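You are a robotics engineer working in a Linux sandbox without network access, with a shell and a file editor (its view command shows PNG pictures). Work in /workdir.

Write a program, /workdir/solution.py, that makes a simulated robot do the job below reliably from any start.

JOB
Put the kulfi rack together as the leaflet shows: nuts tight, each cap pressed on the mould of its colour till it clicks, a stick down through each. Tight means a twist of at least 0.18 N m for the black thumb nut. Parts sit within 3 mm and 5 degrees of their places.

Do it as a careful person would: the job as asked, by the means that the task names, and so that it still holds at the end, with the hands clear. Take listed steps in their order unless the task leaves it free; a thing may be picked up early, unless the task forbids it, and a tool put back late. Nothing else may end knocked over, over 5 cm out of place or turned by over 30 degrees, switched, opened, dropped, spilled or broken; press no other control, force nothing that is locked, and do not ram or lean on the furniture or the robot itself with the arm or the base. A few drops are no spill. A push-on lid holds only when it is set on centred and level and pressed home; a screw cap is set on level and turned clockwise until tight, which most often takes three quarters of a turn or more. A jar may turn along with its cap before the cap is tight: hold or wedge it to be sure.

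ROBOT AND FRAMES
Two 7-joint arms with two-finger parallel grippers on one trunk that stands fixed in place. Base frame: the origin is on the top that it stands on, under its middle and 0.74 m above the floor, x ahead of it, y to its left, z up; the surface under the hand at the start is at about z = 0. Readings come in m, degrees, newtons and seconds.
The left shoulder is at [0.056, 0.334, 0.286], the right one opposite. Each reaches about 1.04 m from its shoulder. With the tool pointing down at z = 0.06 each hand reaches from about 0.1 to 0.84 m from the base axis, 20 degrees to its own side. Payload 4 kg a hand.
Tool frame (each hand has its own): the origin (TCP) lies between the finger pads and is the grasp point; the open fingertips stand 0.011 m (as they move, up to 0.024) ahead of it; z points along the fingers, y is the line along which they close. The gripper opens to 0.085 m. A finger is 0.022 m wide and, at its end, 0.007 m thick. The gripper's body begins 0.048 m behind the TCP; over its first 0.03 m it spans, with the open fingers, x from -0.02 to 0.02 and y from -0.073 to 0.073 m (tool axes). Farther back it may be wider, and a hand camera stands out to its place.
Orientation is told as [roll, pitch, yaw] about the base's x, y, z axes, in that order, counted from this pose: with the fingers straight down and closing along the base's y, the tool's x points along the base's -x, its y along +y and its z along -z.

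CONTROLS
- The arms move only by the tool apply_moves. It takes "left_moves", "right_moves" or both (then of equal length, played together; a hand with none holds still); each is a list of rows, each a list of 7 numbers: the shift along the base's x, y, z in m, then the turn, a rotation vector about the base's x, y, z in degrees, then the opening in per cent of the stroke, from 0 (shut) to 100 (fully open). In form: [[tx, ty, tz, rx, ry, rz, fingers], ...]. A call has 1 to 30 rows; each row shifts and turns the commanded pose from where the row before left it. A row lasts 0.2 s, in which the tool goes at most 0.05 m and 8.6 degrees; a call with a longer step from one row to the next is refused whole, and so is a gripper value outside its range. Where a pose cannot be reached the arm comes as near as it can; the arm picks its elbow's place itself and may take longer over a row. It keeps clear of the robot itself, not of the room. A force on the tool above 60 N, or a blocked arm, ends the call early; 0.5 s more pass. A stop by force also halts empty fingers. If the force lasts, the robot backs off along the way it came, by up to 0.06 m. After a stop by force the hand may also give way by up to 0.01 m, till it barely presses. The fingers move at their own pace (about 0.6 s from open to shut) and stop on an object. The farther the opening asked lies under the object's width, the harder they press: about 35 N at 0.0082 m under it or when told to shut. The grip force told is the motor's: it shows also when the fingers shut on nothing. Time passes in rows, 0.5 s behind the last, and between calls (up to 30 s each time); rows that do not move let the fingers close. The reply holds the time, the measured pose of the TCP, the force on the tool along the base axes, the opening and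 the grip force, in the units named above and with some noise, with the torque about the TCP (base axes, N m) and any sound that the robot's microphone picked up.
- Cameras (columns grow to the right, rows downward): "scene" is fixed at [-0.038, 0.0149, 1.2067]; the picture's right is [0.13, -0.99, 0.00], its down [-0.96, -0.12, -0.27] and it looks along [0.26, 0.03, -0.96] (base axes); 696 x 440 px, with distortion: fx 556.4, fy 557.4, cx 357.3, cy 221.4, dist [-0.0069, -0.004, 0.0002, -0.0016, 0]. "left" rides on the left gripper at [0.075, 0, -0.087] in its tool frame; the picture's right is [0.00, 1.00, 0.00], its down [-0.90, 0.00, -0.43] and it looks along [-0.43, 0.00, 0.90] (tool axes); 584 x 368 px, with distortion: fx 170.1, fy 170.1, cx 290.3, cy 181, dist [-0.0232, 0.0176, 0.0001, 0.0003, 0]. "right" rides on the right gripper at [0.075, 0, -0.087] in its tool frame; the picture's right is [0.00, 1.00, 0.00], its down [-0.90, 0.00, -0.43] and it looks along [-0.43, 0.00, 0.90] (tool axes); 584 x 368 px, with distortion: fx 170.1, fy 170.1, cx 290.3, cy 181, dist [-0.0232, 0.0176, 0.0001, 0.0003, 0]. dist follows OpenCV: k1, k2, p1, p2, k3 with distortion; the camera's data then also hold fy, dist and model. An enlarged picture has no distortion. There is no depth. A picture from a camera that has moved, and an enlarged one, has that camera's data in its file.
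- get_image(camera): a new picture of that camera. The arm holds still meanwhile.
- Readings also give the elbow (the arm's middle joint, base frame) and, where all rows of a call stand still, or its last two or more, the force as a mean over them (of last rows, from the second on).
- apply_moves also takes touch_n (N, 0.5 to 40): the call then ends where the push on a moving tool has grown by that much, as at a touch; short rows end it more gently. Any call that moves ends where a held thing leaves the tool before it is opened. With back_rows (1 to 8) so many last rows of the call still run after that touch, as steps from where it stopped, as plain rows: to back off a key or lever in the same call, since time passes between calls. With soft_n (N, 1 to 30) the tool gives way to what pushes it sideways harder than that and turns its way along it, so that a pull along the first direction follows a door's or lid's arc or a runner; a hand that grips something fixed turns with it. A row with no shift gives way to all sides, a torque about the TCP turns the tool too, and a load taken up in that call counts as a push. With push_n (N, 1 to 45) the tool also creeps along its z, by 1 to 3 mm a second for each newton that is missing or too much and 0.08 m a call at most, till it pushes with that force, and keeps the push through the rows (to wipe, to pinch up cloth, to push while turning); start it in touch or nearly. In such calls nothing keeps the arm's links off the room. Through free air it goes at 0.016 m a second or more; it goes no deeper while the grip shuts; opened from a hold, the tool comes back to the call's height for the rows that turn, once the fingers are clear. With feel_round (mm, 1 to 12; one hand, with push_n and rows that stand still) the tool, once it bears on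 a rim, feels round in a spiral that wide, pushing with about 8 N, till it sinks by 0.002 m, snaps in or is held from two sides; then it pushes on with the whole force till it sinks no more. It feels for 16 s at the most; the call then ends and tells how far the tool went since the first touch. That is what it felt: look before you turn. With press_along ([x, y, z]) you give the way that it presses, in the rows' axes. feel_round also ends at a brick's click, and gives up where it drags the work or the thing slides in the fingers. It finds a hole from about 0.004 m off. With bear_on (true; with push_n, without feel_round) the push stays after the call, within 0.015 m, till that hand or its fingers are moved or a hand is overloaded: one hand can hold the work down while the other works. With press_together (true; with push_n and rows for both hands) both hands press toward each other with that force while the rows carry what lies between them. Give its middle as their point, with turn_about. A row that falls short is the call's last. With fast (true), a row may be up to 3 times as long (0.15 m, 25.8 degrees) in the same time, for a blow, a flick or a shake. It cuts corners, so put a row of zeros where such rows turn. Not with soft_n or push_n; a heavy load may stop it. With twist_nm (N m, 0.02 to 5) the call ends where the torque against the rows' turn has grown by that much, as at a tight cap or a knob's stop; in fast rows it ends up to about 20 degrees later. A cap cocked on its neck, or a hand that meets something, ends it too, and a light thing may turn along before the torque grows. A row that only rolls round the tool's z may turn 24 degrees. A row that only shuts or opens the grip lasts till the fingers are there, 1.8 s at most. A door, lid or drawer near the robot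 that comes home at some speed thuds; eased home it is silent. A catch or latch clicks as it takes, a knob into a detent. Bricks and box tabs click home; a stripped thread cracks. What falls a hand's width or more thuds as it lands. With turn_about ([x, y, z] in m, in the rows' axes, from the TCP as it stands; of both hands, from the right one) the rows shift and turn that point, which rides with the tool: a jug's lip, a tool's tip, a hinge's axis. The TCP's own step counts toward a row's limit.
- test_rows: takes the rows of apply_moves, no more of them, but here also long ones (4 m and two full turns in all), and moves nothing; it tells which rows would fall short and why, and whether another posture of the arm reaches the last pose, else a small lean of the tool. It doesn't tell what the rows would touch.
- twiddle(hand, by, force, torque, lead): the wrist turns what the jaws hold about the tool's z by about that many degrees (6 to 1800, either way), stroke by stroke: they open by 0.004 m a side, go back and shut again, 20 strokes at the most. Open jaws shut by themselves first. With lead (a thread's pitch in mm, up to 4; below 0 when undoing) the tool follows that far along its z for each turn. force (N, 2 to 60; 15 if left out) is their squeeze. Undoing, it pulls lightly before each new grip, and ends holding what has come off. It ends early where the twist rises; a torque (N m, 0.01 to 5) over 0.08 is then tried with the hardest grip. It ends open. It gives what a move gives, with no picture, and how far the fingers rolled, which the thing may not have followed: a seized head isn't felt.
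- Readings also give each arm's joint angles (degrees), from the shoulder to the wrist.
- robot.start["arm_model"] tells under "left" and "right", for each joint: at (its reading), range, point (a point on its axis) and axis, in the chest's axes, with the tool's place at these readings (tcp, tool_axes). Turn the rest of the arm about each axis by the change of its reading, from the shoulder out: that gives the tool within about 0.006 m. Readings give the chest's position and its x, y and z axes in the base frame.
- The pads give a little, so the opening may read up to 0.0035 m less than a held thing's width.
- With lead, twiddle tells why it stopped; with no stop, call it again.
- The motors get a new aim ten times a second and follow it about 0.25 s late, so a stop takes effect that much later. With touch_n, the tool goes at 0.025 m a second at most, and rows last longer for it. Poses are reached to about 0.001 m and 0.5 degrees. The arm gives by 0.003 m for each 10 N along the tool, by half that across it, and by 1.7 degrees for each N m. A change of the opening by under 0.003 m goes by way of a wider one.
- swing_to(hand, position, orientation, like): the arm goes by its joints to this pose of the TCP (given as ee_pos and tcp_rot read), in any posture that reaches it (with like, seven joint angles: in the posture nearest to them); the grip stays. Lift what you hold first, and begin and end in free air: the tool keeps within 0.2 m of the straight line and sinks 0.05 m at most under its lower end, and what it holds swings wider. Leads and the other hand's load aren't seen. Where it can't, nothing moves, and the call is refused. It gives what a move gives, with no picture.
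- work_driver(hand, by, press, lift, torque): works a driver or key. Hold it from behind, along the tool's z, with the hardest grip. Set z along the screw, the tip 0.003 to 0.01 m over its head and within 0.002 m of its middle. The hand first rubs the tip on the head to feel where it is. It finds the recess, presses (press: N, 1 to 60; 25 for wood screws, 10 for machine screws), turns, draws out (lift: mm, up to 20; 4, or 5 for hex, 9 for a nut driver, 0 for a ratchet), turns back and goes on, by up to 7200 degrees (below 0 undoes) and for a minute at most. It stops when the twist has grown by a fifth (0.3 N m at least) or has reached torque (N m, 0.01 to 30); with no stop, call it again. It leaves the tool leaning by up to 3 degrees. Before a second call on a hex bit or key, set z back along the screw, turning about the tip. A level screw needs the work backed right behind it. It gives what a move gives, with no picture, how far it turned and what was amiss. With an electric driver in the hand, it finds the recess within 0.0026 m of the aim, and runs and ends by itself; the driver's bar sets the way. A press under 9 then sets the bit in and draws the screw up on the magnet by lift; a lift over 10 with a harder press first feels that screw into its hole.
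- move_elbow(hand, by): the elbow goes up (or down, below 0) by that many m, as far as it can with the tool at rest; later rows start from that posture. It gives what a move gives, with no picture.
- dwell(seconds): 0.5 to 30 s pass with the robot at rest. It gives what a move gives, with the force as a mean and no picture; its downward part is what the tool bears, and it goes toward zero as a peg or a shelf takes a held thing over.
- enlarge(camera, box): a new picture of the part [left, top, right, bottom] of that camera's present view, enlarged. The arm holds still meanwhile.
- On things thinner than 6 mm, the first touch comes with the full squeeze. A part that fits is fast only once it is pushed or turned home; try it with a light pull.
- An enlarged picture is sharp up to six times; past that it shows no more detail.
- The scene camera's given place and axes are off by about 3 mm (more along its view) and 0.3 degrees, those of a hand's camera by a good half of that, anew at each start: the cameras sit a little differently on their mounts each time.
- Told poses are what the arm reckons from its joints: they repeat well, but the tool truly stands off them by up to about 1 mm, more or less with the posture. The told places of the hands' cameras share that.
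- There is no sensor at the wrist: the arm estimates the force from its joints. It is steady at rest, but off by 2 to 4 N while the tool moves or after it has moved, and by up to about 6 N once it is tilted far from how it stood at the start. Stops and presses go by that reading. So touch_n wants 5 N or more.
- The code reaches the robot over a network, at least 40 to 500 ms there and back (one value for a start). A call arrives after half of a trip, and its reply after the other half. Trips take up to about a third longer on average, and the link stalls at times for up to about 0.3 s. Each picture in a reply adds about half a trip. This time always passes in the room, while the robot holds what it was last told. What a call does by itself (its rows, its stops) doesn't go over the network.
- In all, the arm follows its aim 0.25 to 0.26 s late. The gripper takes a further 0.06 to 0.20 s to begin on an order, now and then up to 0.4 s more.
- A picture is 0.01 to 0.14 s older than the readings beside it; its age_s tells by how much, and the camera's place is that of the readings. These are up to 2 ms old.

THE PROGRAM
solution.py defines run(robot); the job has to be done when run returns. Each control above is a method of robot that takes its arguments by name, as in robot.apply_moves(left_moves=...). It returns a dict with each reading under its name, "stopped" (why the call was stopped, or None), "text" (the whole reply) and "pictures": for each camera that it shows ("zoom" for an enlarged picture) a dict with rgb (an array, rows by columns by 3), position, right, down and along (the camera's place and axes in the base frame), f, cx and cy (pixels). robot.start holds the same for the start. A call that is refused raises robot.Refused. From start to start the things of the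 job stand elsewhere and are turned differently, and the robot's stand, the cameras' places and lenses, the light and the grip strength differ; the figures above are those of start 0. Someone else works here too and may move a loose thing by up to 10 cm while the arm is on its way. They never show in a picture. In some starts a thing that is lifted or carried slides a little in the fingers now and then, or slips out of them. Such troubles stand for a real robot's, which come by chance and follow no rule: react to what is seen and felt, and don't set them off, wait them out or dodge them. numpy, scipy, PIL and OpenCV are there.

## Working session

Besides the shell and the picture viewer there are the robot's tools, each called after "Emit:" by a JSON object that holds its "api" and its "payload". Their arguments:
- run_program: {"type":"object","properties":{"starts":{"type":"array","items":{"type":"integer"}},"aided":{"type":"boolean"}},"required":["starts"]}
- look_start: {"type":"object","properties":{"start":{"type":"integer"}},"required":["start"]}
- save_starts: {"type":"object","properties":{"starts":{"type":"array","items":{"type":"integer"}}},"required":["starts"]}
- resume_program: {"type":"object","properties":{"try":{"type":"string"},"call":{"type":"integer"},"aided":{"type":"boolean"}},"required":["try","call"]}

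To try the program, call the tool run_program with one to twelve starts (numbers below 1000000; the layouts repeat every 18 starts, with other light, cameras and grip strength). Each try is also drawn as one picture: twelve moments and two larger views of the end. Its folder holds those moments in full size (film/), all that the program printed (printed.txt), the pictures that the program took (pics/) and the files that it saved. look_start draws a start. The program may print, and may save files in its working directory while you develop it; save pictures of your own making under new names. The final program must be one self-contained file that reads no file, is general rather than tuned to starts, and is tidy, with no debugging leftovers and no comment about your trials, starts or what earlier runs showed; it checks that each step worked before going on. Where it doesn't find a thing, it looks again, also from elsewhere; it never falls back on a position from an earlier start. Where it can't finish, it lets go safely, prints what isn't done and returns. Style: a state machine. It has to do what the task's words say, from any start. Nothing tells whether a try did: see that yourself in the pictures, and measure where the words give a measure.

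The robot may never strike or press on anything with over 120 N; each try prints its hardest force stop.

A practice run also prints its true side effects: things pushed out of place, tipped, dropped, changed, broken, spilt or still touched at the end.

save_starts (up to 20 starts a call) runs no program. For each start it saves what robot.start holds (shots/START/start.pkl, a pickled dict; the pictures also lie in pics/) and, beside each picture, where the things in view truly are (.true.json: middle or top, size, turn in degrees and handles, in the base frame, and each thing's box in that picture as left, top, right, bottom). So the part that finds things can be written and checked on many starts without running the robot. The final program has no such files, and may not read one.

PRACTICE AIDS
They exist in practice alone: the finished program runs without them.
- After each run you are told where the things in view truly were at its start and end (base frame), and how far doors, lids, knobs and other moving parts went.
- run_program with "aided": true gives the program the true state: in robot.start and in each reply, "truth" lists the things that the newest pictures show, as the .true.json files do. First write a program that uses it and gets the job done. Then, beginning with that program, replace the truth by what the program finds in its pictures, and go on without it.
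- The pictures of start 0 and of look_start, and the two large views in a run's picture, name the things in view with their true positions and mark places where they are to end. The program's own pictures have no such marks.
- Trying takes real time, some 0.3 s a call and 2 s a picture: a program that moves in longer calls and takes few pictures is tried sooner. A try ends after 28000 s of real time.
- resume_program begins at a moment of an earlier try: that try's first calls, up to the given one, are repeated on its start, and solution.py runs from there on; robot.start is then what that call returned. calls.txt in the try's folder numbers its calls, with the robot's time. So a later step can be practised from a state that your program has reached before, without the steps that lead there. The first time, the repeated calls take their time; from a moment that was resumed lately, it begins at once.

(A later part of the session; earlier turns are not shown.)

```bash
cd /workdir && cat src/70_job.py
```

```text
# ----------------------------------------------------------------------------------------------- the job

MOST_TRIES, MOST_SURVEYS, MOST_SETBACKS = 16, 4, 80  # the first two hold for each seat
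FIRM, LIGHT = 8 * MM, 3.5 * MM  # how far under a part's width the fingers are told to close
PITCH, THREAD = 1 * MM, 6 * MM  # of the studs: a nut starts this far above its place
TIGHT = 0.23                    # N m
SLIDE = 20 * MM                 # how far a stick may have slid down in the fingers unnoticed
# Where a hand looks over its side of the table: x, y and yaw as for the left one. The second round is from elsewhere.
STATIONS = ([(0.3, y, 90) for y in (0.58, 0.39, 0.2, 0.01)],
            [(0.1, 0.62, 270), (0.33, 0.66, 270), (0.33, 0.42, 270), (0.33, 0.18, 270), (0.18, 0.1, 200)])


class Step(Enum):
    PREPARE = auto()
    SURVEY = auto()
    CHOOSE = auto()
    REACH = auto()
    GRASP = auto()
    CARRY = auto()
    AIM = auto()
    INSERT = auto()
    SCREW = auto()
    TIGHTEN = auto()
    PRESS = auto()
    SET_DOWN = auto()
    RELEASE = auto()
    VERIFY = auto()
    RECOVER = auto()
    REDIRECT = auto()
    FINISH = auto()
    DONE = auto()


FASTENINGS = {NUT: Step.SCREW, CAP: Step.PRESS}


@dataclass
class Effort:
    """What has been done about the seat that is being filled."""
    tries: int = 0
    surveys: int = 0
    presses: int = 0
    misses: int = 0    # how often the part has missed its seat since it was taken
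    turned: float = 0  # how far a nut has been run down
    shunned: list = field(default_factory=list)  # the arms and tool poses of the moves that went wrong


class Job:
    """A state machine: each step is a method that does its part, checks it, and names the next step."""

    def __init__(self, robot):
        self.link = Link(robot)
        self.arms = {side: Arm(self.link, side) for side in SIDES}
        self.table = Table()
        self.effort = Effort()
        self.move = None
        self.laden = False

    def run(self):
        step, setbacks = Step.PREPARE, 0
        while step is not Step.DONE:
            try:
                step = getattr(self, step.name.lower())()
            except Setback as setback:
                print(f"{step.name.lower()}: {setback}")
                setbacks += 1
                step = Step.RECOVER if setbacks < MOST_SETBACKS else Step.FINISH

    @property
    def seat(self):
        """The first empty seat in the leaflet's order."""
        return next((seat for seat in self.table.seats if not seat.part), None)

    @property
    def arm(self):
        return self.arms[self.move.side]

    @property
    def target(self):
        """The tool pose that has the held part where it is to go."""
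        return self.hand_for(self.move.spot or self.table.goal(self.seat), self.move.place)

    @property
    def clicked(self):
        return self.seat.shape is CAP and any(sound in self.link.heard for sound in ("snap", "click"))

    # ------------------------------------------------------------------------------------------ moving

    def hand_for(self, pose, like):
        return hand_pose(self.move.part.shape, pose, self.move.grip, like)

    def space(self, arm):
        if self.laden and arm is self.arm:
            part = self.move.part
            return Space(self.table, arm.side, self.move.hold.width, [part], (part.shape, self.move.grip))
        return Space(self.table, arm.side, arm.opening)

    def finger_room(self):
        """The room that the hand has with its fingers open round the part."""
        return Space(self.table, self.move.side, self.move.hold.width + OPEN_BY, [self.move.part])

    def travel(self, arm, goal):
        legs = self.space(arm).route(arm.pose, goal)
        if legs is None and not self.laden:
            self.park(arm)
            legs = self.space(arm).route(arm.pose, goal)
        if legs is None:
            raise Setback(f"the {arm.side} arm has no clear way")
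        arm.follow(legs)

    def rise(self, arm):
        """Lifts the hand straight up, out from among the things."""
        arm.go(self.space(arm).above(arm.pose))

    def park(self, arm):
        rest = rest_pose(arm.side)
        if rows_needed(arm.pose, rest) > 1 and not arm.tangled:
            with suppress(Setback):
                arm.follow(self.space(arm).route(arm.pose, rest) or [])
        if rows_needed(arm.pose, rest) > 1 or arm.tangled or arm.elbow_offset > 0.05:
            arm.withdraw()

    def check_grip(self):
        if not self.arm.holding:
            raise Setback(f"the {self.seat.name} is not in the fingers")

    def stroke_arc(self):
        return max(SHORTEST_ARC, self.finger_room().free_arc(self.move.place))

    def stroke_made(self):
        """How far the hand has turned clockwise from where a stroke begins."""
        return wrap(self.move.place.yaw - self.arm.pose.yaw - LONGEST_ARC / 2) + LONGEST_ARC / 2

    def turn_back(self):
        """Lets go of the nut and turns back to where a stroke begins."""
        arm = self.arm
        arm.play(arm.rows_opening(self.move.hold.width + 10 * MM) + arm.rows_screwing(-self.stroke_made()))

    def grip_nut(self, squeeze):
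        """Takes the nut anew for a stroke, square and centred."""
        arm, move = self.arm, self.move
        self.turn_back()
        move.grip = grip_on(move.hold, move.lean)
        arm.play(arm.rows_along([[self.hand_for(move.part.pose, arm.pose)]]) + arm.rows_opening(move.hold.width - squeeze))
        self.check_grip()

    # ----------------------------------------------------------------------------------------- looking

    def view_of(self, thing):
        return self.arm.view(thing.pose(thing.shape.skin))

    def sight(self, thing, views, name, start=None):
        if not self.table.track(thing, views, start or thing.pose):
            raise Setback(f"the {name} is not where it was expected")

    def sight_part(self):
        """Looks closely at the part to be taken, and brings the grasp up to date."""
        table, move, part = self.table, self.move, self.move.part
        self.sight(part, [self.view_of(part)], self.seat.name)
        if part.shape is STICK and table.hole_at(part.pose):
            # A stick leans a little in its hole. It is taken right over its foot, which is the end that has to be known.
            tray = table.trays[1]
            table.track(tray, [self.view_of(tray)], tray.pose)
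            part.pose = table.hole_at(part.pose) or part.pose
        move.pick = off_the_floor(self.hand_for(part.pose, move.pick), move.hold.width, table.floor(move.pick.p))

    def sight_load(self, *also):
        """Measures how the part lies in the fingers, in a view that takes in these points too."""
        self.check_grip()
        move, part, tool = self.move, self.move.part, self.arm.pose
        pivot, start = tool @ Pose(Z * (fingertip(move.hold.width) - 5 * MM)), tool @ move.grip
        view = self.arm.view(np.vstack([start(part.shape.corners), start(ring(28, 0)), *also]))
        if part.shape is STICK:
            match = fit(part, start, [view], (0.5, 2.5, 0.5), (0.3, 0.3, 0.3), frame=pivot)
            if abs(self.table.rack.pose.local(start.p)[1]) > 0.05:
                match.pose = swung_stick(view, match.pose, pivot, 0 if self.effort.misses else SLIDE)
        else:
            match = likelier(fit(part, start, [view], (4, 2.5, 1), (0.5, 30 * part.shape.radius, 0.5), frame=pivot),
                             fit(part, start, [view], (12, 2.5, 14), (1, 25, 1), frame=pivot))
        if match.support > SEEN:
            move.grip = tool.inverse @ match.pose
        part.pose = tool @ move.grip
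        return view

    def sight_seat(self):
        """Looks at the held part and at the rack."""
        seat, rack = self.seat, self.table.rack
        close = self.sight_load(self.table.goal(seat).shifted(Z * seat.entry)(np.vstack([ring(28, 0), ring(28, -20)])))
        self.sight(rack, [close, self.view_of(rack)], "rack")
        if seat.on:
            self.sight(seat.on.part, [close], seat.on.name, self.table.goal(seat.on))

    # ------------------------------------------------------------------------------------------- steps

    def prepare(self):
        """Brings both hands to their resting places, and trues their cameras."""
        for arm in sorted(self.arms.values(), key=lambda arm: -abs(arm.pose.p[1])):
            arm.withdraw()
            arm.true_camera()
        return Step.SURVEY

    def survey(self):
        """Looks over the whole table with both hands."""
        if self.effort.surveys == MOST_SURVEYS:
            return Step.FINISH
        stations = STATIONS[self.effort.surveys % 2]
        self.effort.surveys += 1
        views = []
        for arm in sorted(self.arms.values(), key=lambda arm: abs(arm.pose.p[1])):
            arm.opening = STROKE
            for x, y, yaw in stations:
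                station = Pose([x, y * SIDES[arm.side], 0.25], hand_axes(yaw * SIDES[arm.side]))
                legs = self.space(arm).route(arm.pose, station)
                if legs is not None:
                    arm.follow(legs)
                    arm.true_camera()
                    views.append(arm.view())
            self.park(arm)
        self.table.review(views)
        return Step.CHOOSE

    def choose(self):
        """Plans the move of a part to the next seat."""
        if not self.seat or self.effort.tries >= MOST_TRIES:
            return Step.FINISH
        if not self.table.rack.found:
            return Step.SURVEY
        goal = self.table.goal(self.seat)
        for part in sorted(self.table.loose_for(self.seat), key=lambda part: norm(part.pose.p - goal.p)):
            move = Planner(self.table, part, self.effort.shunned).move_to(goal)
            if move:
                self.move, part.pose = move, move.source
                self.effort.tries += 1
                return Step.REACH
        return Step.SURVEY

    def reach(self):
        """Brings the open fingers down round the part, looking twice on the way."""
        move, arm = self.move, self.arm
        for other in self.arms.values():
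            if other is not arm or other.tangled:
                self.park(other)
        arm.opening = move.hold.width + OPEN_BY
        self.travel(arm, self.space(arm).above(move.pick))
        if self.table.review([arm.view()], near=move.pick.p):
            return Step.CHOOSE
        self.sight_part()
        arm.go(move.pick.shifted(Z * (move.hold.bite + 15 * MM)))
        self.sight_part()
        arm.settle(move.pick.shifted(Z * (move.hold.bite + 5 * MM)), MM)
        if not any(arm.lower(move.pick.p[2], step) < 3 * MM for step in (4 * MM, 2 * MM)):
            raise Setback(f"the fingers met something over the {self.seat.name}")
        arm.settle(move.pick, 0.6 * MM)
        if move.part.shape is STICK and move.part.pose.tilt > 60:
            arm.lower(move.pick.p[2] - 4 * MM, MM)  # a lying stick can only be taken with the fingertips on the floor
        return Step.GRASP

    def grasp(self):
        """Closes the fingers and lifts the part, unless it is on its seat already and only wants fastening."""
        move, arm, seat = self.move, self.arm, self.seat
        arm.set_fingers(move.hold.width - FIRM)
        if not arm.holding or abs(arm.reading("width") - move.hold.width) > 3 * MM:
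            raise Setback(f"the fingers have missed the {seat.name}")
        move.grip = arm.pose.inverse @ self.hand_for(move.part.pose, move.pick) @ move.grip
        move.grip.p[1] = 0
        off_seat = move.part.pose.p - self.table.goal(seat).p
        if seat.shape in FASTENINGS and norm(off_seat[:2]) < 4 * MM and off_seat[2] < seat.entry - 2 * MM:
            return FASTENINGS[seat.shape]
        self.laden, self.effort.turned, self.effort.misses = True, 0, 0
        arm.play(arm.rows_along([[arm.pose.shifted(Z * 12 * MM)], [self.space(arm).above(move.pick)]]))
        return Step.CARRY

    def carry(self):
        """Brings the part over the place where it is to go."""
        self.check_grip()
        self.travel(self.arm, self.space(self.arm).above(self.target, self.seat.entry))
        self.check_grip()
        return Step.SET_DOWN if self.move.spot else Step.AIM

    def aim(self):
        """Measures the part and its seat with the same camera, from near by."""
        arm, seat = self.arm, self.seat
        if seat.shape in (GUIDE, STICK):
            # The guide hides the base, and a stick's tip shows badly over a cap, so the hand steps aside to look.
            space = self.space(arm)
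            asides = [arm.pose.shifted(self.table.rack.pose.R @ Y * by) for by in (-0.09, 0.09, -0.06, 0.06)]
            asides.sort(key=lambda pose: -space.gap(pose))
            self.travel(arm, next((pose for pose in asides if space.route(arm.pose, pose)), arm.pose))
        self.sight_seat()
        if self.finger_room().cost(self.target, seat.shape is NUT) == np.inf:
            raise Setback(f"the hand has no room to put in the {seat.name}")
        if seat.shape in (GUIDE, STICK):
            self.travel(arm, self.space(arm).above(self.target, seat.entry))
        if seat.shape is GUIDE:
            self.sight_load()
        else:
            arm.go(self.target.shifted(Z * (seat.entry + 18 * MM)))
            self.sight_seat()
        return Step.INSERT

    def insert(self):
        """Lowers the part into its seat, feeling round for the opening if it stops short."""
        arm, move, seat, target = self.arm, self.move, self.seat, self.target
        if seat.shape is STICK:
            # One that keeps missing is tried to either side, the ways it can swing in the grip.
            target = target.shifted(np.cross(target.R @ Y, Z) * (0, 0, 4, -4, 7, -7)[self.effort.misses % 6] * MM)
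        self.link.heard = ""
        arm.settle(target.shifted(Z * (seat.entry + 3 * MM)), 0.35 * MM if seat.shape in (GUIDE, NUT) else 0.6 * MM)
        self.check_grip()
        home = target.p[2] + THREAD * (seat.shape is NUT)
        allowed = max(2.5 * MM, seat.entry / 5, 5 * MM * (seat.shape is CAP))
        if seat.entry > 0.02:
            arm.lower(home + 6 * MM, 4.5 * MM)
        for spiral in (0,) if seat.shape is STICK else (0, 0, 3):
            if spiral:
                arm.play([arm.row()] * 2, push_n=8, feel_round=spiral, press_along=[0, 0, -1])
            arm.lower(home - 2.5 * MM, 1.5 * MM)
            if self.clicked or arm.pose.p[2] - home < allowed:
                return FASTENINGS.get(seat.shape, Step.RELEASE)
        self.effort.misses += 1
        if seat.shape is STICK:
            # Its tip stands on the cap, which tells how far it has slid.
            slid = (arm.pose @ move.grip).p[2] - seat.on.part.pose(2 * CAP.middle)[2]
            move.grip = move.grip @ Pose(-Z * max(0, slid))
        raise Setback(f"the {seat.name} does not go down into its seat")

    def screw(self):
        """Starts the nut on its thread and runs it down in a light grip, which slips once the nut is home."""
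        arm, effort, nut = self.arm, self.effort, self.move.part
        nut.pose, self.laden = Pose((arm.pose @ self.move.grip).p), False
        arc, home = self.stroke_arc(), self.table.goal(self.seat).p[2]
        if not effort.turned:
            count = int(np.clip(arc - self.stroke_made(), 8, 120) / 8)
            arm.play([arm.row((0, 0, 0, 0, 0, -8))] * count, push_n=5, turn_about=(nut.pose.p - arm.pose.p).tolist())
            effort.turned = 8 * count
        while effort.turned < 1.1 * 360 * THREAD / PITCH:
            nut.pose = nut.pose.at_height(max(home, nut.pose.p[2] - PITCH * arc / 360))
            self.grip_nut(LIGHT)
            arm.play(arm.rows_screwing(arc), twist_nm=2 * TIGHT)
            effort.turned += max(30, self.stroke_made())
        return Step.TIGHTEN

    def tighten(self):
        """Turns the nut on in a firm grip, and a little past the twist, until that is felt twice running."""
        arm, felt = self.arm, 0
        for _ in range(16):
            self.grip_nut(FIRM)
            felt = felt + 1 if arm.play(arm.rows_screwing(SHORTEST_ARC, 8), twist_nm=TIGHT) else 0
            if felt:
                arm.play(arm.rows_screwing(12, 4.5), twist_nm=2 * TIGHT)
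            if felt == 2:
                self.turn_back()
                return Step.RELEASE
        self.effort.turned = 0
        raise Setback(f"the {self.seat.name} does not come tight")

    def press(self):
        """Presses the cap on, harder each time, until it clicks."""
        self.effort.presses += 1
        self.laden = False
        for force in (12, 20, 30):
            self.arm.play([self.arm.row()] * 3, push_n=force, press_along=[0, 0, -1])
            if self.clicked:
                break
        return Step.RELEASE

    def set_down(self):
        """Stands the part on a free spot of the table."""
        self.sight_load()
        self.arm.go(self.target.shifted(Z * 15 * MM))
        if not any(self.arm.lower(self.target.p[2] - MM, step) < 5 * MM for step in (2 * MM, MM)):
            raise Setback("the spot on the table is not free")
        return Step.RELEASE

    def release(self):
        """Opens the fingers and lifts them clear."""
        arm, move = self.arm, self.move
        move.part.pose, self.laden = arm.pose @ move.grip, False
        arm.set_fingers(move.hold.width + OPEN_BY)
        self.rise(arm)
        return Step.CHOOSE if move.spot else Step.VERIFY

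    def verify(self):
        """Checks that the part sits in its place: a cap by its click, and all else by looking."""
        table, seat, part = self.table, self.seat, self.move.part
        if not self.clicked:
            views = [self.arm.view(table.goal(seat)(part.shape.corners))]
            if seat.shape is not GUIDE:
                self.sight(table.rack, views + [self.view_of(table.rack)], "rack")
            self.sight(part, views, seat.name, table.goal(seat))
            if not sits(part, table.goal(seat)):
                self.effort.turned = 0
                raise Setback(f"the {seat.name} does not sit in its place")
            # A cap that sits right down after three hard presses has clicked unheard.
            if seat.shape is CAP and self.effort.presses < 3:
                raise Setback(f"the {seat.name} has not clicked")
        table.fill(seat, part)
        self.effort, self.link.heard = Effort(), ""
        return Step.CHOOSE

    def recover(self):
        """Lifts the hand clear and looks round."""
        if not (self.move and self.seat):
            return Step.SURVEY
        arm, move = self.arm, self.move
        self.effort.shunned += [(arm.side, move.pick), (arm.side, move.place)]
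        if self.clicked:
            return Step.RELEASE
        if self.laden:
            move.part.pose = arm.pose @ move.grip
            self.laden = move.part.found = arm.holding
        if not self.laden:
            arm.set_fingers(max(move.hold.width, arm.reading("width") * arm.holding) + OPEN_BY)
        with suppress(Setback):
            self.rise(arm)
        if self.laden:
            self.sight_load()
        self.table.review([arm.view()], near=arm.pose.p, held=move.part if self.laden else None)
        return Step.REDIRECT if self.laden else Step.CHOOSE

    def redirect(self):
        """Plans anew for a part that is still held. One that can stand is put down now and then, to be taken afresh."""
        effort = self.effort
        effort.tries += 1
        again = self.table.rack.found and effort.tries < MOST_TRIES and (effort.tries % 3 or self.seat.shape is STICK)
        planner = Planner(self.table, self.move.part, effort.shunned)
        move = planner.redirect(self.move, self.table.goal(self.seat) if again else None)
        if move and effort.tries < MOST_TRIES + 3:
            self.move = move
            return Step.CARRY
        self.put_down_here()
        return Step.SURVEY

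    def put_down_here(self):
        """Lowers the held part until it rests on whatever is under it, and lets go."""
        self.arm.lower(0, 3 * MM)
        self.release()

    def finish(self):
        """Puts down what is still held, takes the hands away and tells what is left undone."""
        with suppress(Setback):
            if self.laden:
                self.put_down_here()
        for arm in self.arms.values():
            with suppress(Setback):
                self.park(arm)
        undone = [seat.name for seat in self.table.seats if not seat.part]
        print("Not done: " + ", ".join(undone) if undone else "The kulfi rack is put together.")
        return Step.DONE


def run(robot):
    Job(robot).run()
```

```bash
cd /workdir && cat dev/devmain.py dev/h_slip.py dev/drops.py dev/t8.py dev/ed.py
```

```text
# ======================================================================================= DEV WRAPPER
import pickle, time, traceback, base64, zlib, io
np.set_printoptions(precision=1, suppress=True, linewidth=200)
NM = {v: k for k, v in list(globals().items()) if isinstance(v, Shape)}
_LOG = None
def log(*a):
    global _LOG
    if _LOG is None: _LOG = open('log.txt', 'w')
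    print(*a, file=_LOG, flush=True)
_print = print
def fp(p): return f"{np.round(p.p*1000,1)} yaw {p.yaw:.1f} tilt {p.tilt:.1f}"
class _P(pickle.Pickler):
    def persistent_id(s, o):
        if isinstance(o, Shape): return NM[o]
        if isinstance(o, type) and globals().get(o.__name__) is o: return o.__name__
class _U(pickle.Unpickler):
    def persistent_load(s, n): return globals()[n]
def dump_state(job):
    f = io.BytesIO(); d = {k: v for k, v in job.__dict__.items() if k not in ('link', 'arms')}
    _P(f).dump((d, {s: {k: v for k, v in a.__dict__.items() if k not in ('link', 'lens')} for s, a in job.arms.items()})); return zlib.compress(f.getvalue())
def load_state(job, b):
    d, arms = _U(io.BytesIO(zlib.decompress(b))).load(); job.__dict__.update(d)
    for s in arms: job.arms[s].__dict__.update(arms[s])
class Rec:
    def __init__(s, robot):
        s.r = robot; s.start = robot.start; s.Refused = robot.Refused; s.n = 0; s.f = open('rec.pkl', 'wb'); s.truth = None; s.t = 0
        s.put('start', {}, robot.start)
    def put(s, name, kw, r):
        r = dict(r); r['pictures'] = {c: {k: v for k, v in p.items() if k != 'rgb'} for c, p in r.get('pictures', {}).items()}
        pickle.dump((s.n, name, kw, r), s.f); s.f.flush()
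    def __getattr__(s, name):
        def f(**kw):
            s.n += 1
            try: r = getattr(s.r, name)(**kw)
            except s.Refused as e:
                s.put(name, kw, {'refused': str(e)}); raise
            s.put(name, kw, r); s.t = r.get('t', s.t)
            if r.get('truth'): s.truth = r['truth']
            g = {k: v for k, v in kw.items() if not k.endswith('_moves')}
            if name not in ('enlarge', 'get_image') and (r.get('stopped') or r.get('heard') or g):
                h = kw.get('hand') or ('left' if 'left_moves' in kw else 'right')
                log(f"    #{s.n} {name} {g if name=='apply_moves' else ''} -> {fp(tool_pose(r,h))} F {r[h+'_contact_force']} w {r[h+'_width']} g {r[h+'_gripper_force']} q3 {r[h+'_joint angles'][2]} heard {r.get('heard')} stop {(r.get('stopped') or '')[:150]}")
            return r
        return f
REC = None
def vs_truth(thing, pose):
    if not (REC and REC.truth): return ''
    T = REC.truth['things'] if isinstance(REC.truth, dict) else REC.truth
    m = pose(thing.shape.middle); t = min(T, key=lambda t: norm(m - t['centre']))
    return f"| {t['name']} err {np.round((m - t['centre'])*1000,1)} tilt {t.get('tilt')}" if norm(m - t['centre']) < .03 else '| no truth near'
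def _wrap(cls, name, after):
    old = getattr(cls, name)
    def f(self, *a, **k):
        t0 = time.process_time(); r = old(self, *a, **k); after(self, r, time.process_time() - t0, *a, **k); return r
    setattr(cls, name, f)
_fit = fit; _quiet = [0]
def fit(thing, start, views, shift, swing, others=(), frame=None):
    m = _fit(thing, start, views, shift, swing, others, frame)
    if not _quiet[0]: log(f"      #{REC.n if REC else 0} fit {NM.get(thing.shape,'pads')} {thing.look} {shift} s {m.support:.2f} n {m.shown} d {np.round((m.pose(thing.shape.middle)-start(thing.shape.middle))*1000,1)} {fp(m.pose)} {vs_truth(thing, m.pose)}")
    return m
_review = Table.review
def review(self, views, *a, **k):
    before = {t: (t.found, t.pose) for t in self.things}; _quiet[0] += 1; t0 = time.process_time()
    try: r = _review(self, views, *a, **k)
    finally: _quiet[0] -= 1
    for t in self.things:
        if before[t] != (t.found, t.pose) or not t.found:
            _quiet[0] += 1; s = follow_up(t, t.pose, views, self.others(t)).support if t.found else 0; _quiet[0] -= 1
            log('    review', NM[t.shape], t.look, f"{fp(t.pose)} s {s:.2f}" if t.found else 'MISSING')
    log(f'    review took {time.process_time()-t0:.1f}')
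    return r
Table.review = review
_wrap(Planner, 'move_to', lambda s, m, dt, *a: log(f"    plan {dt:.1f}s", m and f"{m.side} cost {m.cost:.1f} w {m.hold.width} pick {fp(m.pick)} place {fp(m.place)} spot {m.spot and fp(m.spot)}"))
def _step(name):
    old = getattr(Job, name)
    def f(self):
        log(f"[{REC.t:.0f}s #{REC.n}] {name.upper()} {self.seat.name if self.seat else ''}")
        pickle.dump((REC.n, 'STATE', name, dump_state(self)), REC.f)
        if HOOK:
            r = HOOK(self, name)
            if r: return r
        try: return old(self)
        except Setback as e:
            log('  !! SETBACK', e, {s: a.reading('joint angles').tolist() for s, a in self.arms.items()}); _print(f'[{REC.t:.0f}s #{REC.n}]', end=' '); raise
    setattr(Job, name, f)
for _s in Step:
    if _s is not Step.DONE: _step(_s.name.lower())
HOOK = None; RESUME = None
def run(robot):
    global REC
    REC = Rec(robot)
    try:
        if RESUME:
            REC.start = dict(REC.start, pictures={s: dict(f=170.1, cx=290.3, cy=181., rgb=np.zeros((368, 584, 3))) for s in SIDES})
            job = Job(REC); load_state(job, base64.b64decode(RESUME[1])); job.prepare = lambda: Step[RESUME[0].upper()]
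        else: job = Job(REC)
        job.run()
    except Exception:
        log(traceback.format_exc()); _print(traceback.format_exc()[-900:])
    _print('t', REC.t, 'calls', REC.n, 'cpu', round(time.process_time()))


# ---- practice: drops every part once, skips the screwing, and gives up single seats
P_SLIP = {GUIDE: .35, NUT: 1, MOULD: .8, CAP: .8, STICK: 1}; COLLECT = True
class S: job = None; step = None; seat = None; when = None; rng = None; fallen = None; results = []
_get = Rec.__getattr__
def _getattr(s, name):
    f = _get(s, name)
    if name != 'apply_moves': return f
    def g(**kw):
        job = S.job
        if job and job.laden and S.when == S.step and len(kw) == 1 and (S.step != 'aim' or S.rng.random() < .6 or job.seat.shape is not STICK):
            (key, rows), = kw.items(); i = int(S.rng.integers(S.step == 'grasp', len(rows))); S.when = None
            wide = 100 * (job.move.hold.width + .012) / STROKE
            f(**{key: rows[:i] + [r[:6] + [wide] for r in (rows + [[0] * 7] * 2)[i:i + 3]]})
            r = dict(f(**{key: [[0] * 6 + rows[0][6:]]})); r['stopped'] = 'the held thing left the tool (practice)'
            S.fallen = job.move.part; S.results.append([job.seat.name, S.step, REC.n]); log('  ** SLIP', job.seat.name, S.step, i, len(rows))
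            return r
        return f(**kw)
    return g
Rec.__getattr__ = _getattr
def _fallen(job, part):
    out = []
    for cam in ('scene', job.move.side):
        T = job.link.call('get_image', camera=cam)['truth']; T = T['things'] if isinstance(T, dict) else T
        for t in T:
            n = t['name']; sh = GUIDE if 'guide' in n else NUT if 'nut' in n else STICK if 'stick' in n else CAP if 'cap' in n else MOULD if 'mould' in n else None
            if sh is part.shape and (sh not in (CAP, MOULD) or part.look in n) and all(norm(o.middle - t['centre']) > .015 for o in job.table.others(part) if o.shape is sh and o.pose.tilt < 10 and (o in job.table.fitted() or o in S.known)):
                out.append(t)
    return min(out, key=lambda t: norm(job.arm.pose.p - t['centre']), default=None)
def HOOK(job, name):
    S.job, S.step = job, name
    if S.rng is None: S.rng = np.random.default_rng(int(abs(job.link.robot.start['pictures']['left']['f']) * 1e4) + SEED)
    if job.seat is not S.seat:
        if S.results and len(S.results[-1]) < 5 and S.seat and S.results[-1][0] == S.seat.name: S.results[-1].append(f'OK@{REC.n}' if S.seat.part else f'FAIL@{REC.n}'); log('  ** RESULT', *S.results[-1])
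        S.seat = job.seat
        S.when = S.rng.choice(['grasp', 'carry', 'aim'], p=[.2, .6, .2]) if job.seat and S.rng.random() < P_SLIP[job.seat.shape] else None
    if name == 'grasp': S.known = job.table.others(job.move.part)
    if name == 'choose' and S.fallen:
        part, S.fallen = S.fallen, None; t = _fallen(job, part); arm = job.arm; ns = []
        S.results[-1].append(t and f"{np.round(np.array(t['centre'])*1e3).astype(int)} t{t.get('tilt')}")
        if t and COLLECT:
            c = np.array(t['centre']); y0 = arm.pose.yaw; done = []
            for yaw in (0, 100, -100, 180, 50, -50):
                R = hand_axes(y0 + yaw); pose = Pose(np.r_[c[:2] + S.rng.normal(0, .02, 2), .21], R); sp = job.space(arm)
                if len(done) < 3 and all(abs(wrap(yaw - d)) > 70 for d in done) and sp.admits(pose, .02) and (legs := sp.route(arm.pose, pose)) is not None:
                    with suppress(Setback):
                        arm.follow(legs); arm.view(); arm.view(c + (part.shape.radius + .03) * np.array([X, -X, Y, -Y])); ns.append(REC.n); done.append(yaw)
        log('  ** COLLECT', ns, t); pickle.dump((REC.n, 'STATE', 'collect', dump_state(job)), REC.f)
    if name == 'screw':
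        job.arm.play([job.arm.row((0, 0, 0, 0, 0, -8))] * int(min(job.stroke_arc(), 150) / 8), push_n=5, turn_about=((job.arm.pose @ job.move.grip).p - job.arm.pose.p).tolist())
        job.release(); job.table.fill(job.seat, job.move.part); job.effort = Effort(); return Step.CHOOSE
    if name == 'survey' and job.effort.surveys == 2 or name == 'choose' and job.effort.tries >= 8: name = 'finish'
    if name == 'finish' and job.seat:
        if job.laden:
            with suppress(Setback): job.put_down_here()
        s = job.seat; job.laden = False; job.effort = Effort()
        gone = [x for x in job.table.seats if not x.part and (x is s or s.shape in (MOULD, CAP) and s.look in x.name or s.shape is GUIDE and x.shape is NUT)]
        job.table.seats = [x for x in job.table.seats if x not in gone]
        return Step.CHOOSE
_print0 = _print
def _print(*a, **k):
    if 'end' not in k:
        for r in S.results: _print0(*r)
        _print0(*a)
SEED = 0
def print(*a, **k):
    if 'file' in k: _print0(*a, **k)
exec(open('/workdir/dev/r.py').read())
import re,ast
def drops(pat='031_*'):
    out=[]
    for d in sorted(glob.glob(f'/workdir/runs/{pat}')):
        r=None
        for l in open(d+'/log.txt'):
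            if '** SLIP' in l: name=' '.join(l.split()[2:-3])
            if '** COLLECT' in l:
                m=re.search(r'COLLECT (\[.*?\]) (.*)',l); r=r or Run(d.split('/')[-1])
                out.append(dict(run=r,tag=d.split('start')[1],seat=name,ns=ast.literal_eval(m[1]),truth=ast.literal_eval(m[2])))
            if '** RESULT' in l and out:
                w=l.split(); out[-1]['result']=w[-1]; out[-1]['n0']=int([x for x in w if x.isdigit()][0])
    return out
exec(open('/workdir/dev/drops.py').read())
D=drops(); ims=[]; rng=np.random.default_rng(0)
for i,d in enumerate(D):
    if not d['ns'] or not any(a in d['seat'].split()[:2] or a==str(i) for a in sys.argv[1:]): continue
    r=d['run']; t=d['truth']; st=r.state(d['ns'][-1]); part=st['move'].part; tb=st['table']; V=[r.view(n) for n in d['ns']]
    near=np.r_[np.array(t['centre'][:2])+rng.normal(0,.012,2),.02]; t0=time.time(); m=hunt(part,near,V,tb.others(part))
    e=(m.pose(part.shape.middle)-t['centre'])*1e3; dt=m.pose.tilt-t['tilt']
    if part.shape is STICK: dt=abs(90-t['tilt'])-abs(90-m.pose.tilt)
    bad=norm(e)>6 or abs(dt)>8
    print(f"{i}:{d['seat'][:8]} v{len(V)} t{t['tilt']} s{m.support:.2f} e{np.round(e).astype(int).tolist()} dt{dt:.0f} {time.time()-t0:.0f}s"+' BAD'*int(bad),flush=True)
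    if bad: ims+=[cv2.putText(cv2.resize(draw(v,[(part,m.pose)],1,tb.others(part)),(320,320)),str(i),(3,15),0,.6,(255,255,0)) for v in V]
if ims: save(ims,6,f'/workdir/dev/g_{sys.argv[1]}.png')
def sub(f,a,b,n=1):
    f='/workdir/'+(f if '/' in f else [p for p in __import__('glob').glob('src/'+f+'*',root_dir='/workdir')][0])
    s=open(f).read(); assert s.count(a)>=1,(f,a); assert n==0 or s.count(a)==n,(f,a,s.count(a)); open(f,'w').write(s.replace(a,b))
def between(f,a,b,new):
    f='/workdir/'+(f if '/' in f else [p for p in __import__('glob').glob('src/'+f+'*',root_dir='/workdir')][0])
    s=open(f).read(); i=s.index(a); j=s.index(b,i+1) if b else len(s); open(f,'w').write(s[:i]+new+s[j:])
```

```bash
cd /workdir && cat dev/r.py dev/v.py dev/p2.py dev/l.sh dev/why.py; ls runs | tail -12; du -sh runs; df -h /workdir | tail -1
```

```text
# helpers for recorded runs
exec(open('/workdir/dev/v.py').read())
import io,zlib,json,os,base64
NM={v:k for k,v in list(globals().items()) if isinstance(v,Shape)}
def fp(p): return f"{np.round(p.p*1000,1)} yaw {p.yaw:.1f} tilt {p.tilt:.1f}"
class _U(pickle.Unpickler):
    def persistent_load(s,n): return globals()[n]
class Run:
    def __init__(s,d):
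        s.d=glob.glob(f'/workdir/runs/*{d}')[-1]; s.calls={}; s.states=[]; f=open(s.d+'/rec.pkl','rb'); s.pic={}
        pics=sorted(glob.glob(s.d+'/pics/*_zoom.png'),key=lambda p:int(os.path.basename(p).split('_')[0]))
        while True:
            try: n,name,kw,r=pickle.load(f)
            except Exception: break
            if name=='STATE': s.states.append((n,kw,r)); continue
            s.calls[n]=(name,kw,r)
            if name=='enlarge' and 'refused' not in r and len(s.pic)<len(pics): s.pic[n]=pics[len(s.pic)]
    def readings(s,n):
        while 'left_ee_pos' not in s.calls[n][2]: n-=1
        return s.calls[n][2]
    def state(s,n):
        k,name,b=[x for x in s.states if x[0]<=n][-1]; d,arms=_U(io.BytesIO(zlib.decompress(b))).load(); d['arms']=arms; d['step']=name; d['n']=k; return d
    def picture(s,n): return dict(s.calls[n][2]['pictures']['zoom'],rgb=cv2.imread(s.pic[n])[...,::-1])
    def side(s,n):
        kw=s.calls[n][1]; return kw.get('camera') or kw.get('hand') or ('left' if 'left_moves' in kw else 'right')
    def tool(s,n): return tool_pose(s.readings(n),s.side(n))
    def view(s,n,off=None):
        h=s.side(n); off=s.state(max(n,12))['arms'][h]['eye_offset'] if off is None else off
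        return View(s.picture(n),h,Pose(s.tool(n).R@off)).without(robot_solids(s.readings(n),h))
    def truth(s,n):
        T=s.calls[n][2].get('truth') or []; return T['things'] if isinstance(T,dict) else T
    def show(s,a,b):
        for n in range(a,b+1):
            name,kw,r=s.calls[n]; h=s.side(n)
            if name=='enlarge': print(n,'enlarge'); continue
            if 'refused' in r: print(n,name,r); continue
            rows=np.array(kw.get(h+'_moves',[[0]*7]))
            print(n,h[0],len(rows),(rows[:,:3].sum(0)*1e3).round(1),rows[:,3:6].sum(0).round(),round(rows[-1,6]),'->',fp(tool_pose(r,h)),np.round(r[h+'_joint angles']).astype(int),'F',r[h+'_contact_force'],r[h+'_width'],[l[:260] for l in r['text'].split('\n') if not l.startswith(('left','right','chest','t:'))] or '')
import glob,pickle,time,sys
for f in sorted(glob.glob('/workdir/src/*.py')): exec(compile(open(f).read(),f,'exec'))
np.set_printoptions(precision=4,suppress=True,linewidth=200)
def load(f,off=None,cover=True):
    p=pickle.load(open(f,'rb')); st=p['state']
    cam=min(SIDES,key=lambda s:norm(tool_pose(st,s)(EYE.p)-p['position']))
    if p['position'][2]>.8: cam='scene'
    corr=Pose() if cam=='scene' or off is None else Pose(tool_pose(st,cam).R@off[cam])
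    v=View(p,cam,corr).without(robot_solids(st,cam) if cover else ()); v.p=p; v.cam=cam; return v
def draw(view,items,scale=1,others=()):
    im=cv2.resize(np.uint8(view.rgb*255*(0.6+0.4*view.clear[...,None])+(1-view.clear[...,None])*[0,0,50]),None,fx=scale,fy=scale,interpolation=cv2.INTER_CUBIC)
    for t,pose in items:
        for v,pts,out in visible_edges(t,pose,[view],[o for o in others if o is not t]):
            for u in (v.project(pts)+.5)*scale-.5: cv2.circle(im,tuple(int(round(x)) for x in u),0,(255,0,0) if t.look not in('pink','orange') else (0,255,255),-1)
    return im
def save(ims,n=3,f='/workdir/dev/g.png'):
    h=max(i.shape[0] for i in ims); w=max(i.shape[1] for i in ims); W=np.zeros((h*((len(ims)+n-1)//n),w*min(n,len(ims)),3),np.uint8)
    for k,i in enumerate(ims): W[k//n*h:k//n*h+i.shape[0],k%n*w:k%n*w+i.shape[1]]=i
    cv2.imwrite(f,W[...,::-1])
def offsets(d):
    off={}
    for h in SIDES:
        ps=[pickle.load(open(f'/workdir/runs/{d}/f_{h}100_{s}.pkl','rb')) for s in(-1,1)]
        off[h]=-fit(Thing(pads(ps[0]['state'][h+'_width']),'dark'),Pose(),[View(p,h,tool_pose(p['state'],h).inverse) for p in ps],(6,6,6),(0,0,0)).pose.p
    return off
def ortho(v,frame,z,hx,hy,res=.5,tick=20):
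    xs=np.arange(-hx,hx,res); ys=np.arange(hy,-hy,-res); G=np.stack([*np.meshgrid(xs,ys),np.full((len(ys),len(xs)),z)],-1)*MM
    im=np.uint8(v.read(v.rgb,v.project(frame(G)))**.8*255).copy()
    for x in range(-hx//tick*tick,hx,tick):
        cv2.putText(im,str(x),(int((x+hx)/res),10),0,.33,(255,255,0))
        for y in range(-hy//tick*tick,hy,tick): cv2.drawMarker(im,(int((x+hx)/res),int((hy-y)/res)),(255,0,0),cv2.MARKER_CROSS,5)
    for y in range(-hy//tick*tick,hy,tick): cv2.putText(im,str(y),(0,int((hy-y)/res)),0,.33,(255,255,0))
    return im
# planner on random fallen parts: p2.py kind seed0 n
import sys; A=sys.argv[1:]; sys.argv=sys.argv[:1]
exec(open('/workdir/dev/p1.py').read())
def fp(p): return f"{np.round(p.p*1000)} yaw {p.yaw:.0f} tilt {p.tilt:.0f}"
def case(kind,seed):
    rng=np.random.default_rng(seed); k=int(rng.integers(18)); tb=table_of(k)
    idx=rng.choice([i for i,s in enumerate(tb.seats) if NM[s.shape]==kind])
    for i,seat in enumerate(tb.seats):
        goal=tb.goal(seat); part=sorted(tb.loose_for(seat),key=lambda p:norm(p.pose.p-goal.p))[0]
        if i==idx: break
        tb.fill(seat,part)
    sh=part.shape; P=np.vstack([MOUNTS.skin]+[t.pose(t.shape.skin) for t in tb.others(part)]); tree=KDTree(P[P[:,2]<.1,:2])
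    while 1:
        c=part.pose.p+(goal.p-part.pose.p)*np.clip(rng.uniform(-.3,1.2),0,1)+rng.normal(0,.05,3)
        pose=sh.resting(c[0],c[1],tb.floor(c),rng.uniform(0,360) if not sh.period else part.pose.yaw+rng.normal(0,25),rng.choice(sh.tilts[sh is STICK:]))
        if tree.query(pose(sh.skin)[:,:2])[0].min()>.002 and not tb.rack.spans(c) and not tb.groups[0][0].spans(c) and c[0]>0: break
    part.pose=pose; return k,tb,seat,part
def solve(tb,seat,part):
    s=''; goal=tb.goal(seat)
    for _ in range(5):
        m=Planner(tb,part,[]).move_to(goal)
        if not m: return False,s+' NONE'
        s+=f" {m.side[0]}{m.lean}:{180-m.pick.tilt:.0f}/{180-m.place.tilt:.0f}c{m.cost:.0f}"
        if not m.spot: return True,s
        part.pose=m.spot; s+=f'>t{m.spot.tilt:.0f}'
    return False,s+' LOOP'
def plot(tb,part,pose):
    im=np.full((400,640,3),255,np.uint8); px=lambda P:np.c_[320-P[:,1]*450,370-P[:,0]*450].astype(int)
    for u in px(np.vstack([MOUNTS.skin]+[t.pose(t.shape.skin) for t in tb.others(part)])): cv2.circle(im,tuple(map(int,u)),0,(90,90,90))
    for u in px(pose(part.shape.skin)): cv2.circle(im,tuple(map(int,u)),1,(255,0,0),-1)
    return im
if __name__=='__main__' and A:
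    ims=[]
    for seed in (range(int(A[1]),int(A[1])+int(A[2])) if A[1]!='l' else map(int,A[2:])):
        k,tb,seat,part=case(A[0],seed); t0=time.time(); p0=part.pose; ok,s=solve(tb,seat,part)
        print(A[0],seed,'L',k,np.round(p0(part.shape.middle)[:2]*1e3),f'h{heading(p0.axis):.0f} t{p0.tilt:.0f}',s,f'{time.time()-t0:.0f}s',flush=True)
        if not ok: ims.append(cv2.putText(plot(tb,part,p0),f'{seed} {seat.name}',(5,20),0,.6,(0,0,255)))
    if ims: save(ims[:9],3,f'/workdir/dev/g_{A[0]}.png')
#!/bin/bash
# dev/l.sh run from to : compact log between call numbers
awk -v a=$2 -v b=$3 '{ if (match($0,/#[0-9]+/)) n=substr($0,RSTART+1,RLENGTH-1)+0; if (n>=a && n<=b) print }' runs/*$1/log.txt | grep -v "review took 0" | sed -e 's/  */ /g' -e 's/bamboo//g; s/kulfi rack base//; s/stopped in row.*asked.*/STOP/; s/stopped in row.*as was.*/STOP/; s/apply_moves//; s/heard None//; s/black thumb//; s/kulfi//' | cut -c1-${4:-190}
exec(open('/workdir/dev/drops.py').read())
D=drops(sys.argv[1]+'_*')
for i,d in enumerate(D):
    if (str(i) in sys.argv[2:]) if sys.argv[2:] else 'FAIL' in d['result']:
        t=d['truth']; out=[]; n=0
        for l in open(d['run'].d+'/log.txt'):
            m=re.search(r'#(\d+)',l); n=int(m[1]) if m else n
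            if d['n0']<n<int(d['result'].split('@')[1]):
                l=re.sub(r'\s+',' ',re.sub(r'\.\d*(?=[ \]])(?<! 0\.\d\d)','',l)).strip()
                if l.startswith('review') and 'took' not in l and d['seat'].split()[-1 if 'stick' not in d['seat'] else 0].upper() in l and (l.split()[2] in d['seat'] or 'black' in l or 'bamboo' in l) and not l.endswith('tilt 0') : out.append(' '.join(l.split()[3:]))
                if l.startswith('plan'): out.append('NOPLAN' if 'None' in l and 'spot' not in l else 'plan '+l.split()[2][0]+'/'.join(re.findall(r'tilt (\d+)',l)))
                if 'SETBACK' in l: out.append(f'!{n} '+l.split('SETBACK ')[1].split('{')[0].replace('the '+d['seat'],'it')[:60])
        out=[o for k,o in enumerate(out) if k==0 or o!=out[k-1]]
        print(i,'s'+d['tag'],d['seat'],t and (np.round(np.array(t['centre'])*1e3).astype(int).tolist(),t['tilt']),'::',' | '.join(out)[:520])
029_start12
029_start17
029_start4
029_start6
031_start18
031_start19
031_start20
031_start25
031_start26
031_start28
031_start31
031_start32
2.2G	runs
/dev/vda        252G  3.8G   78G   5% /
```

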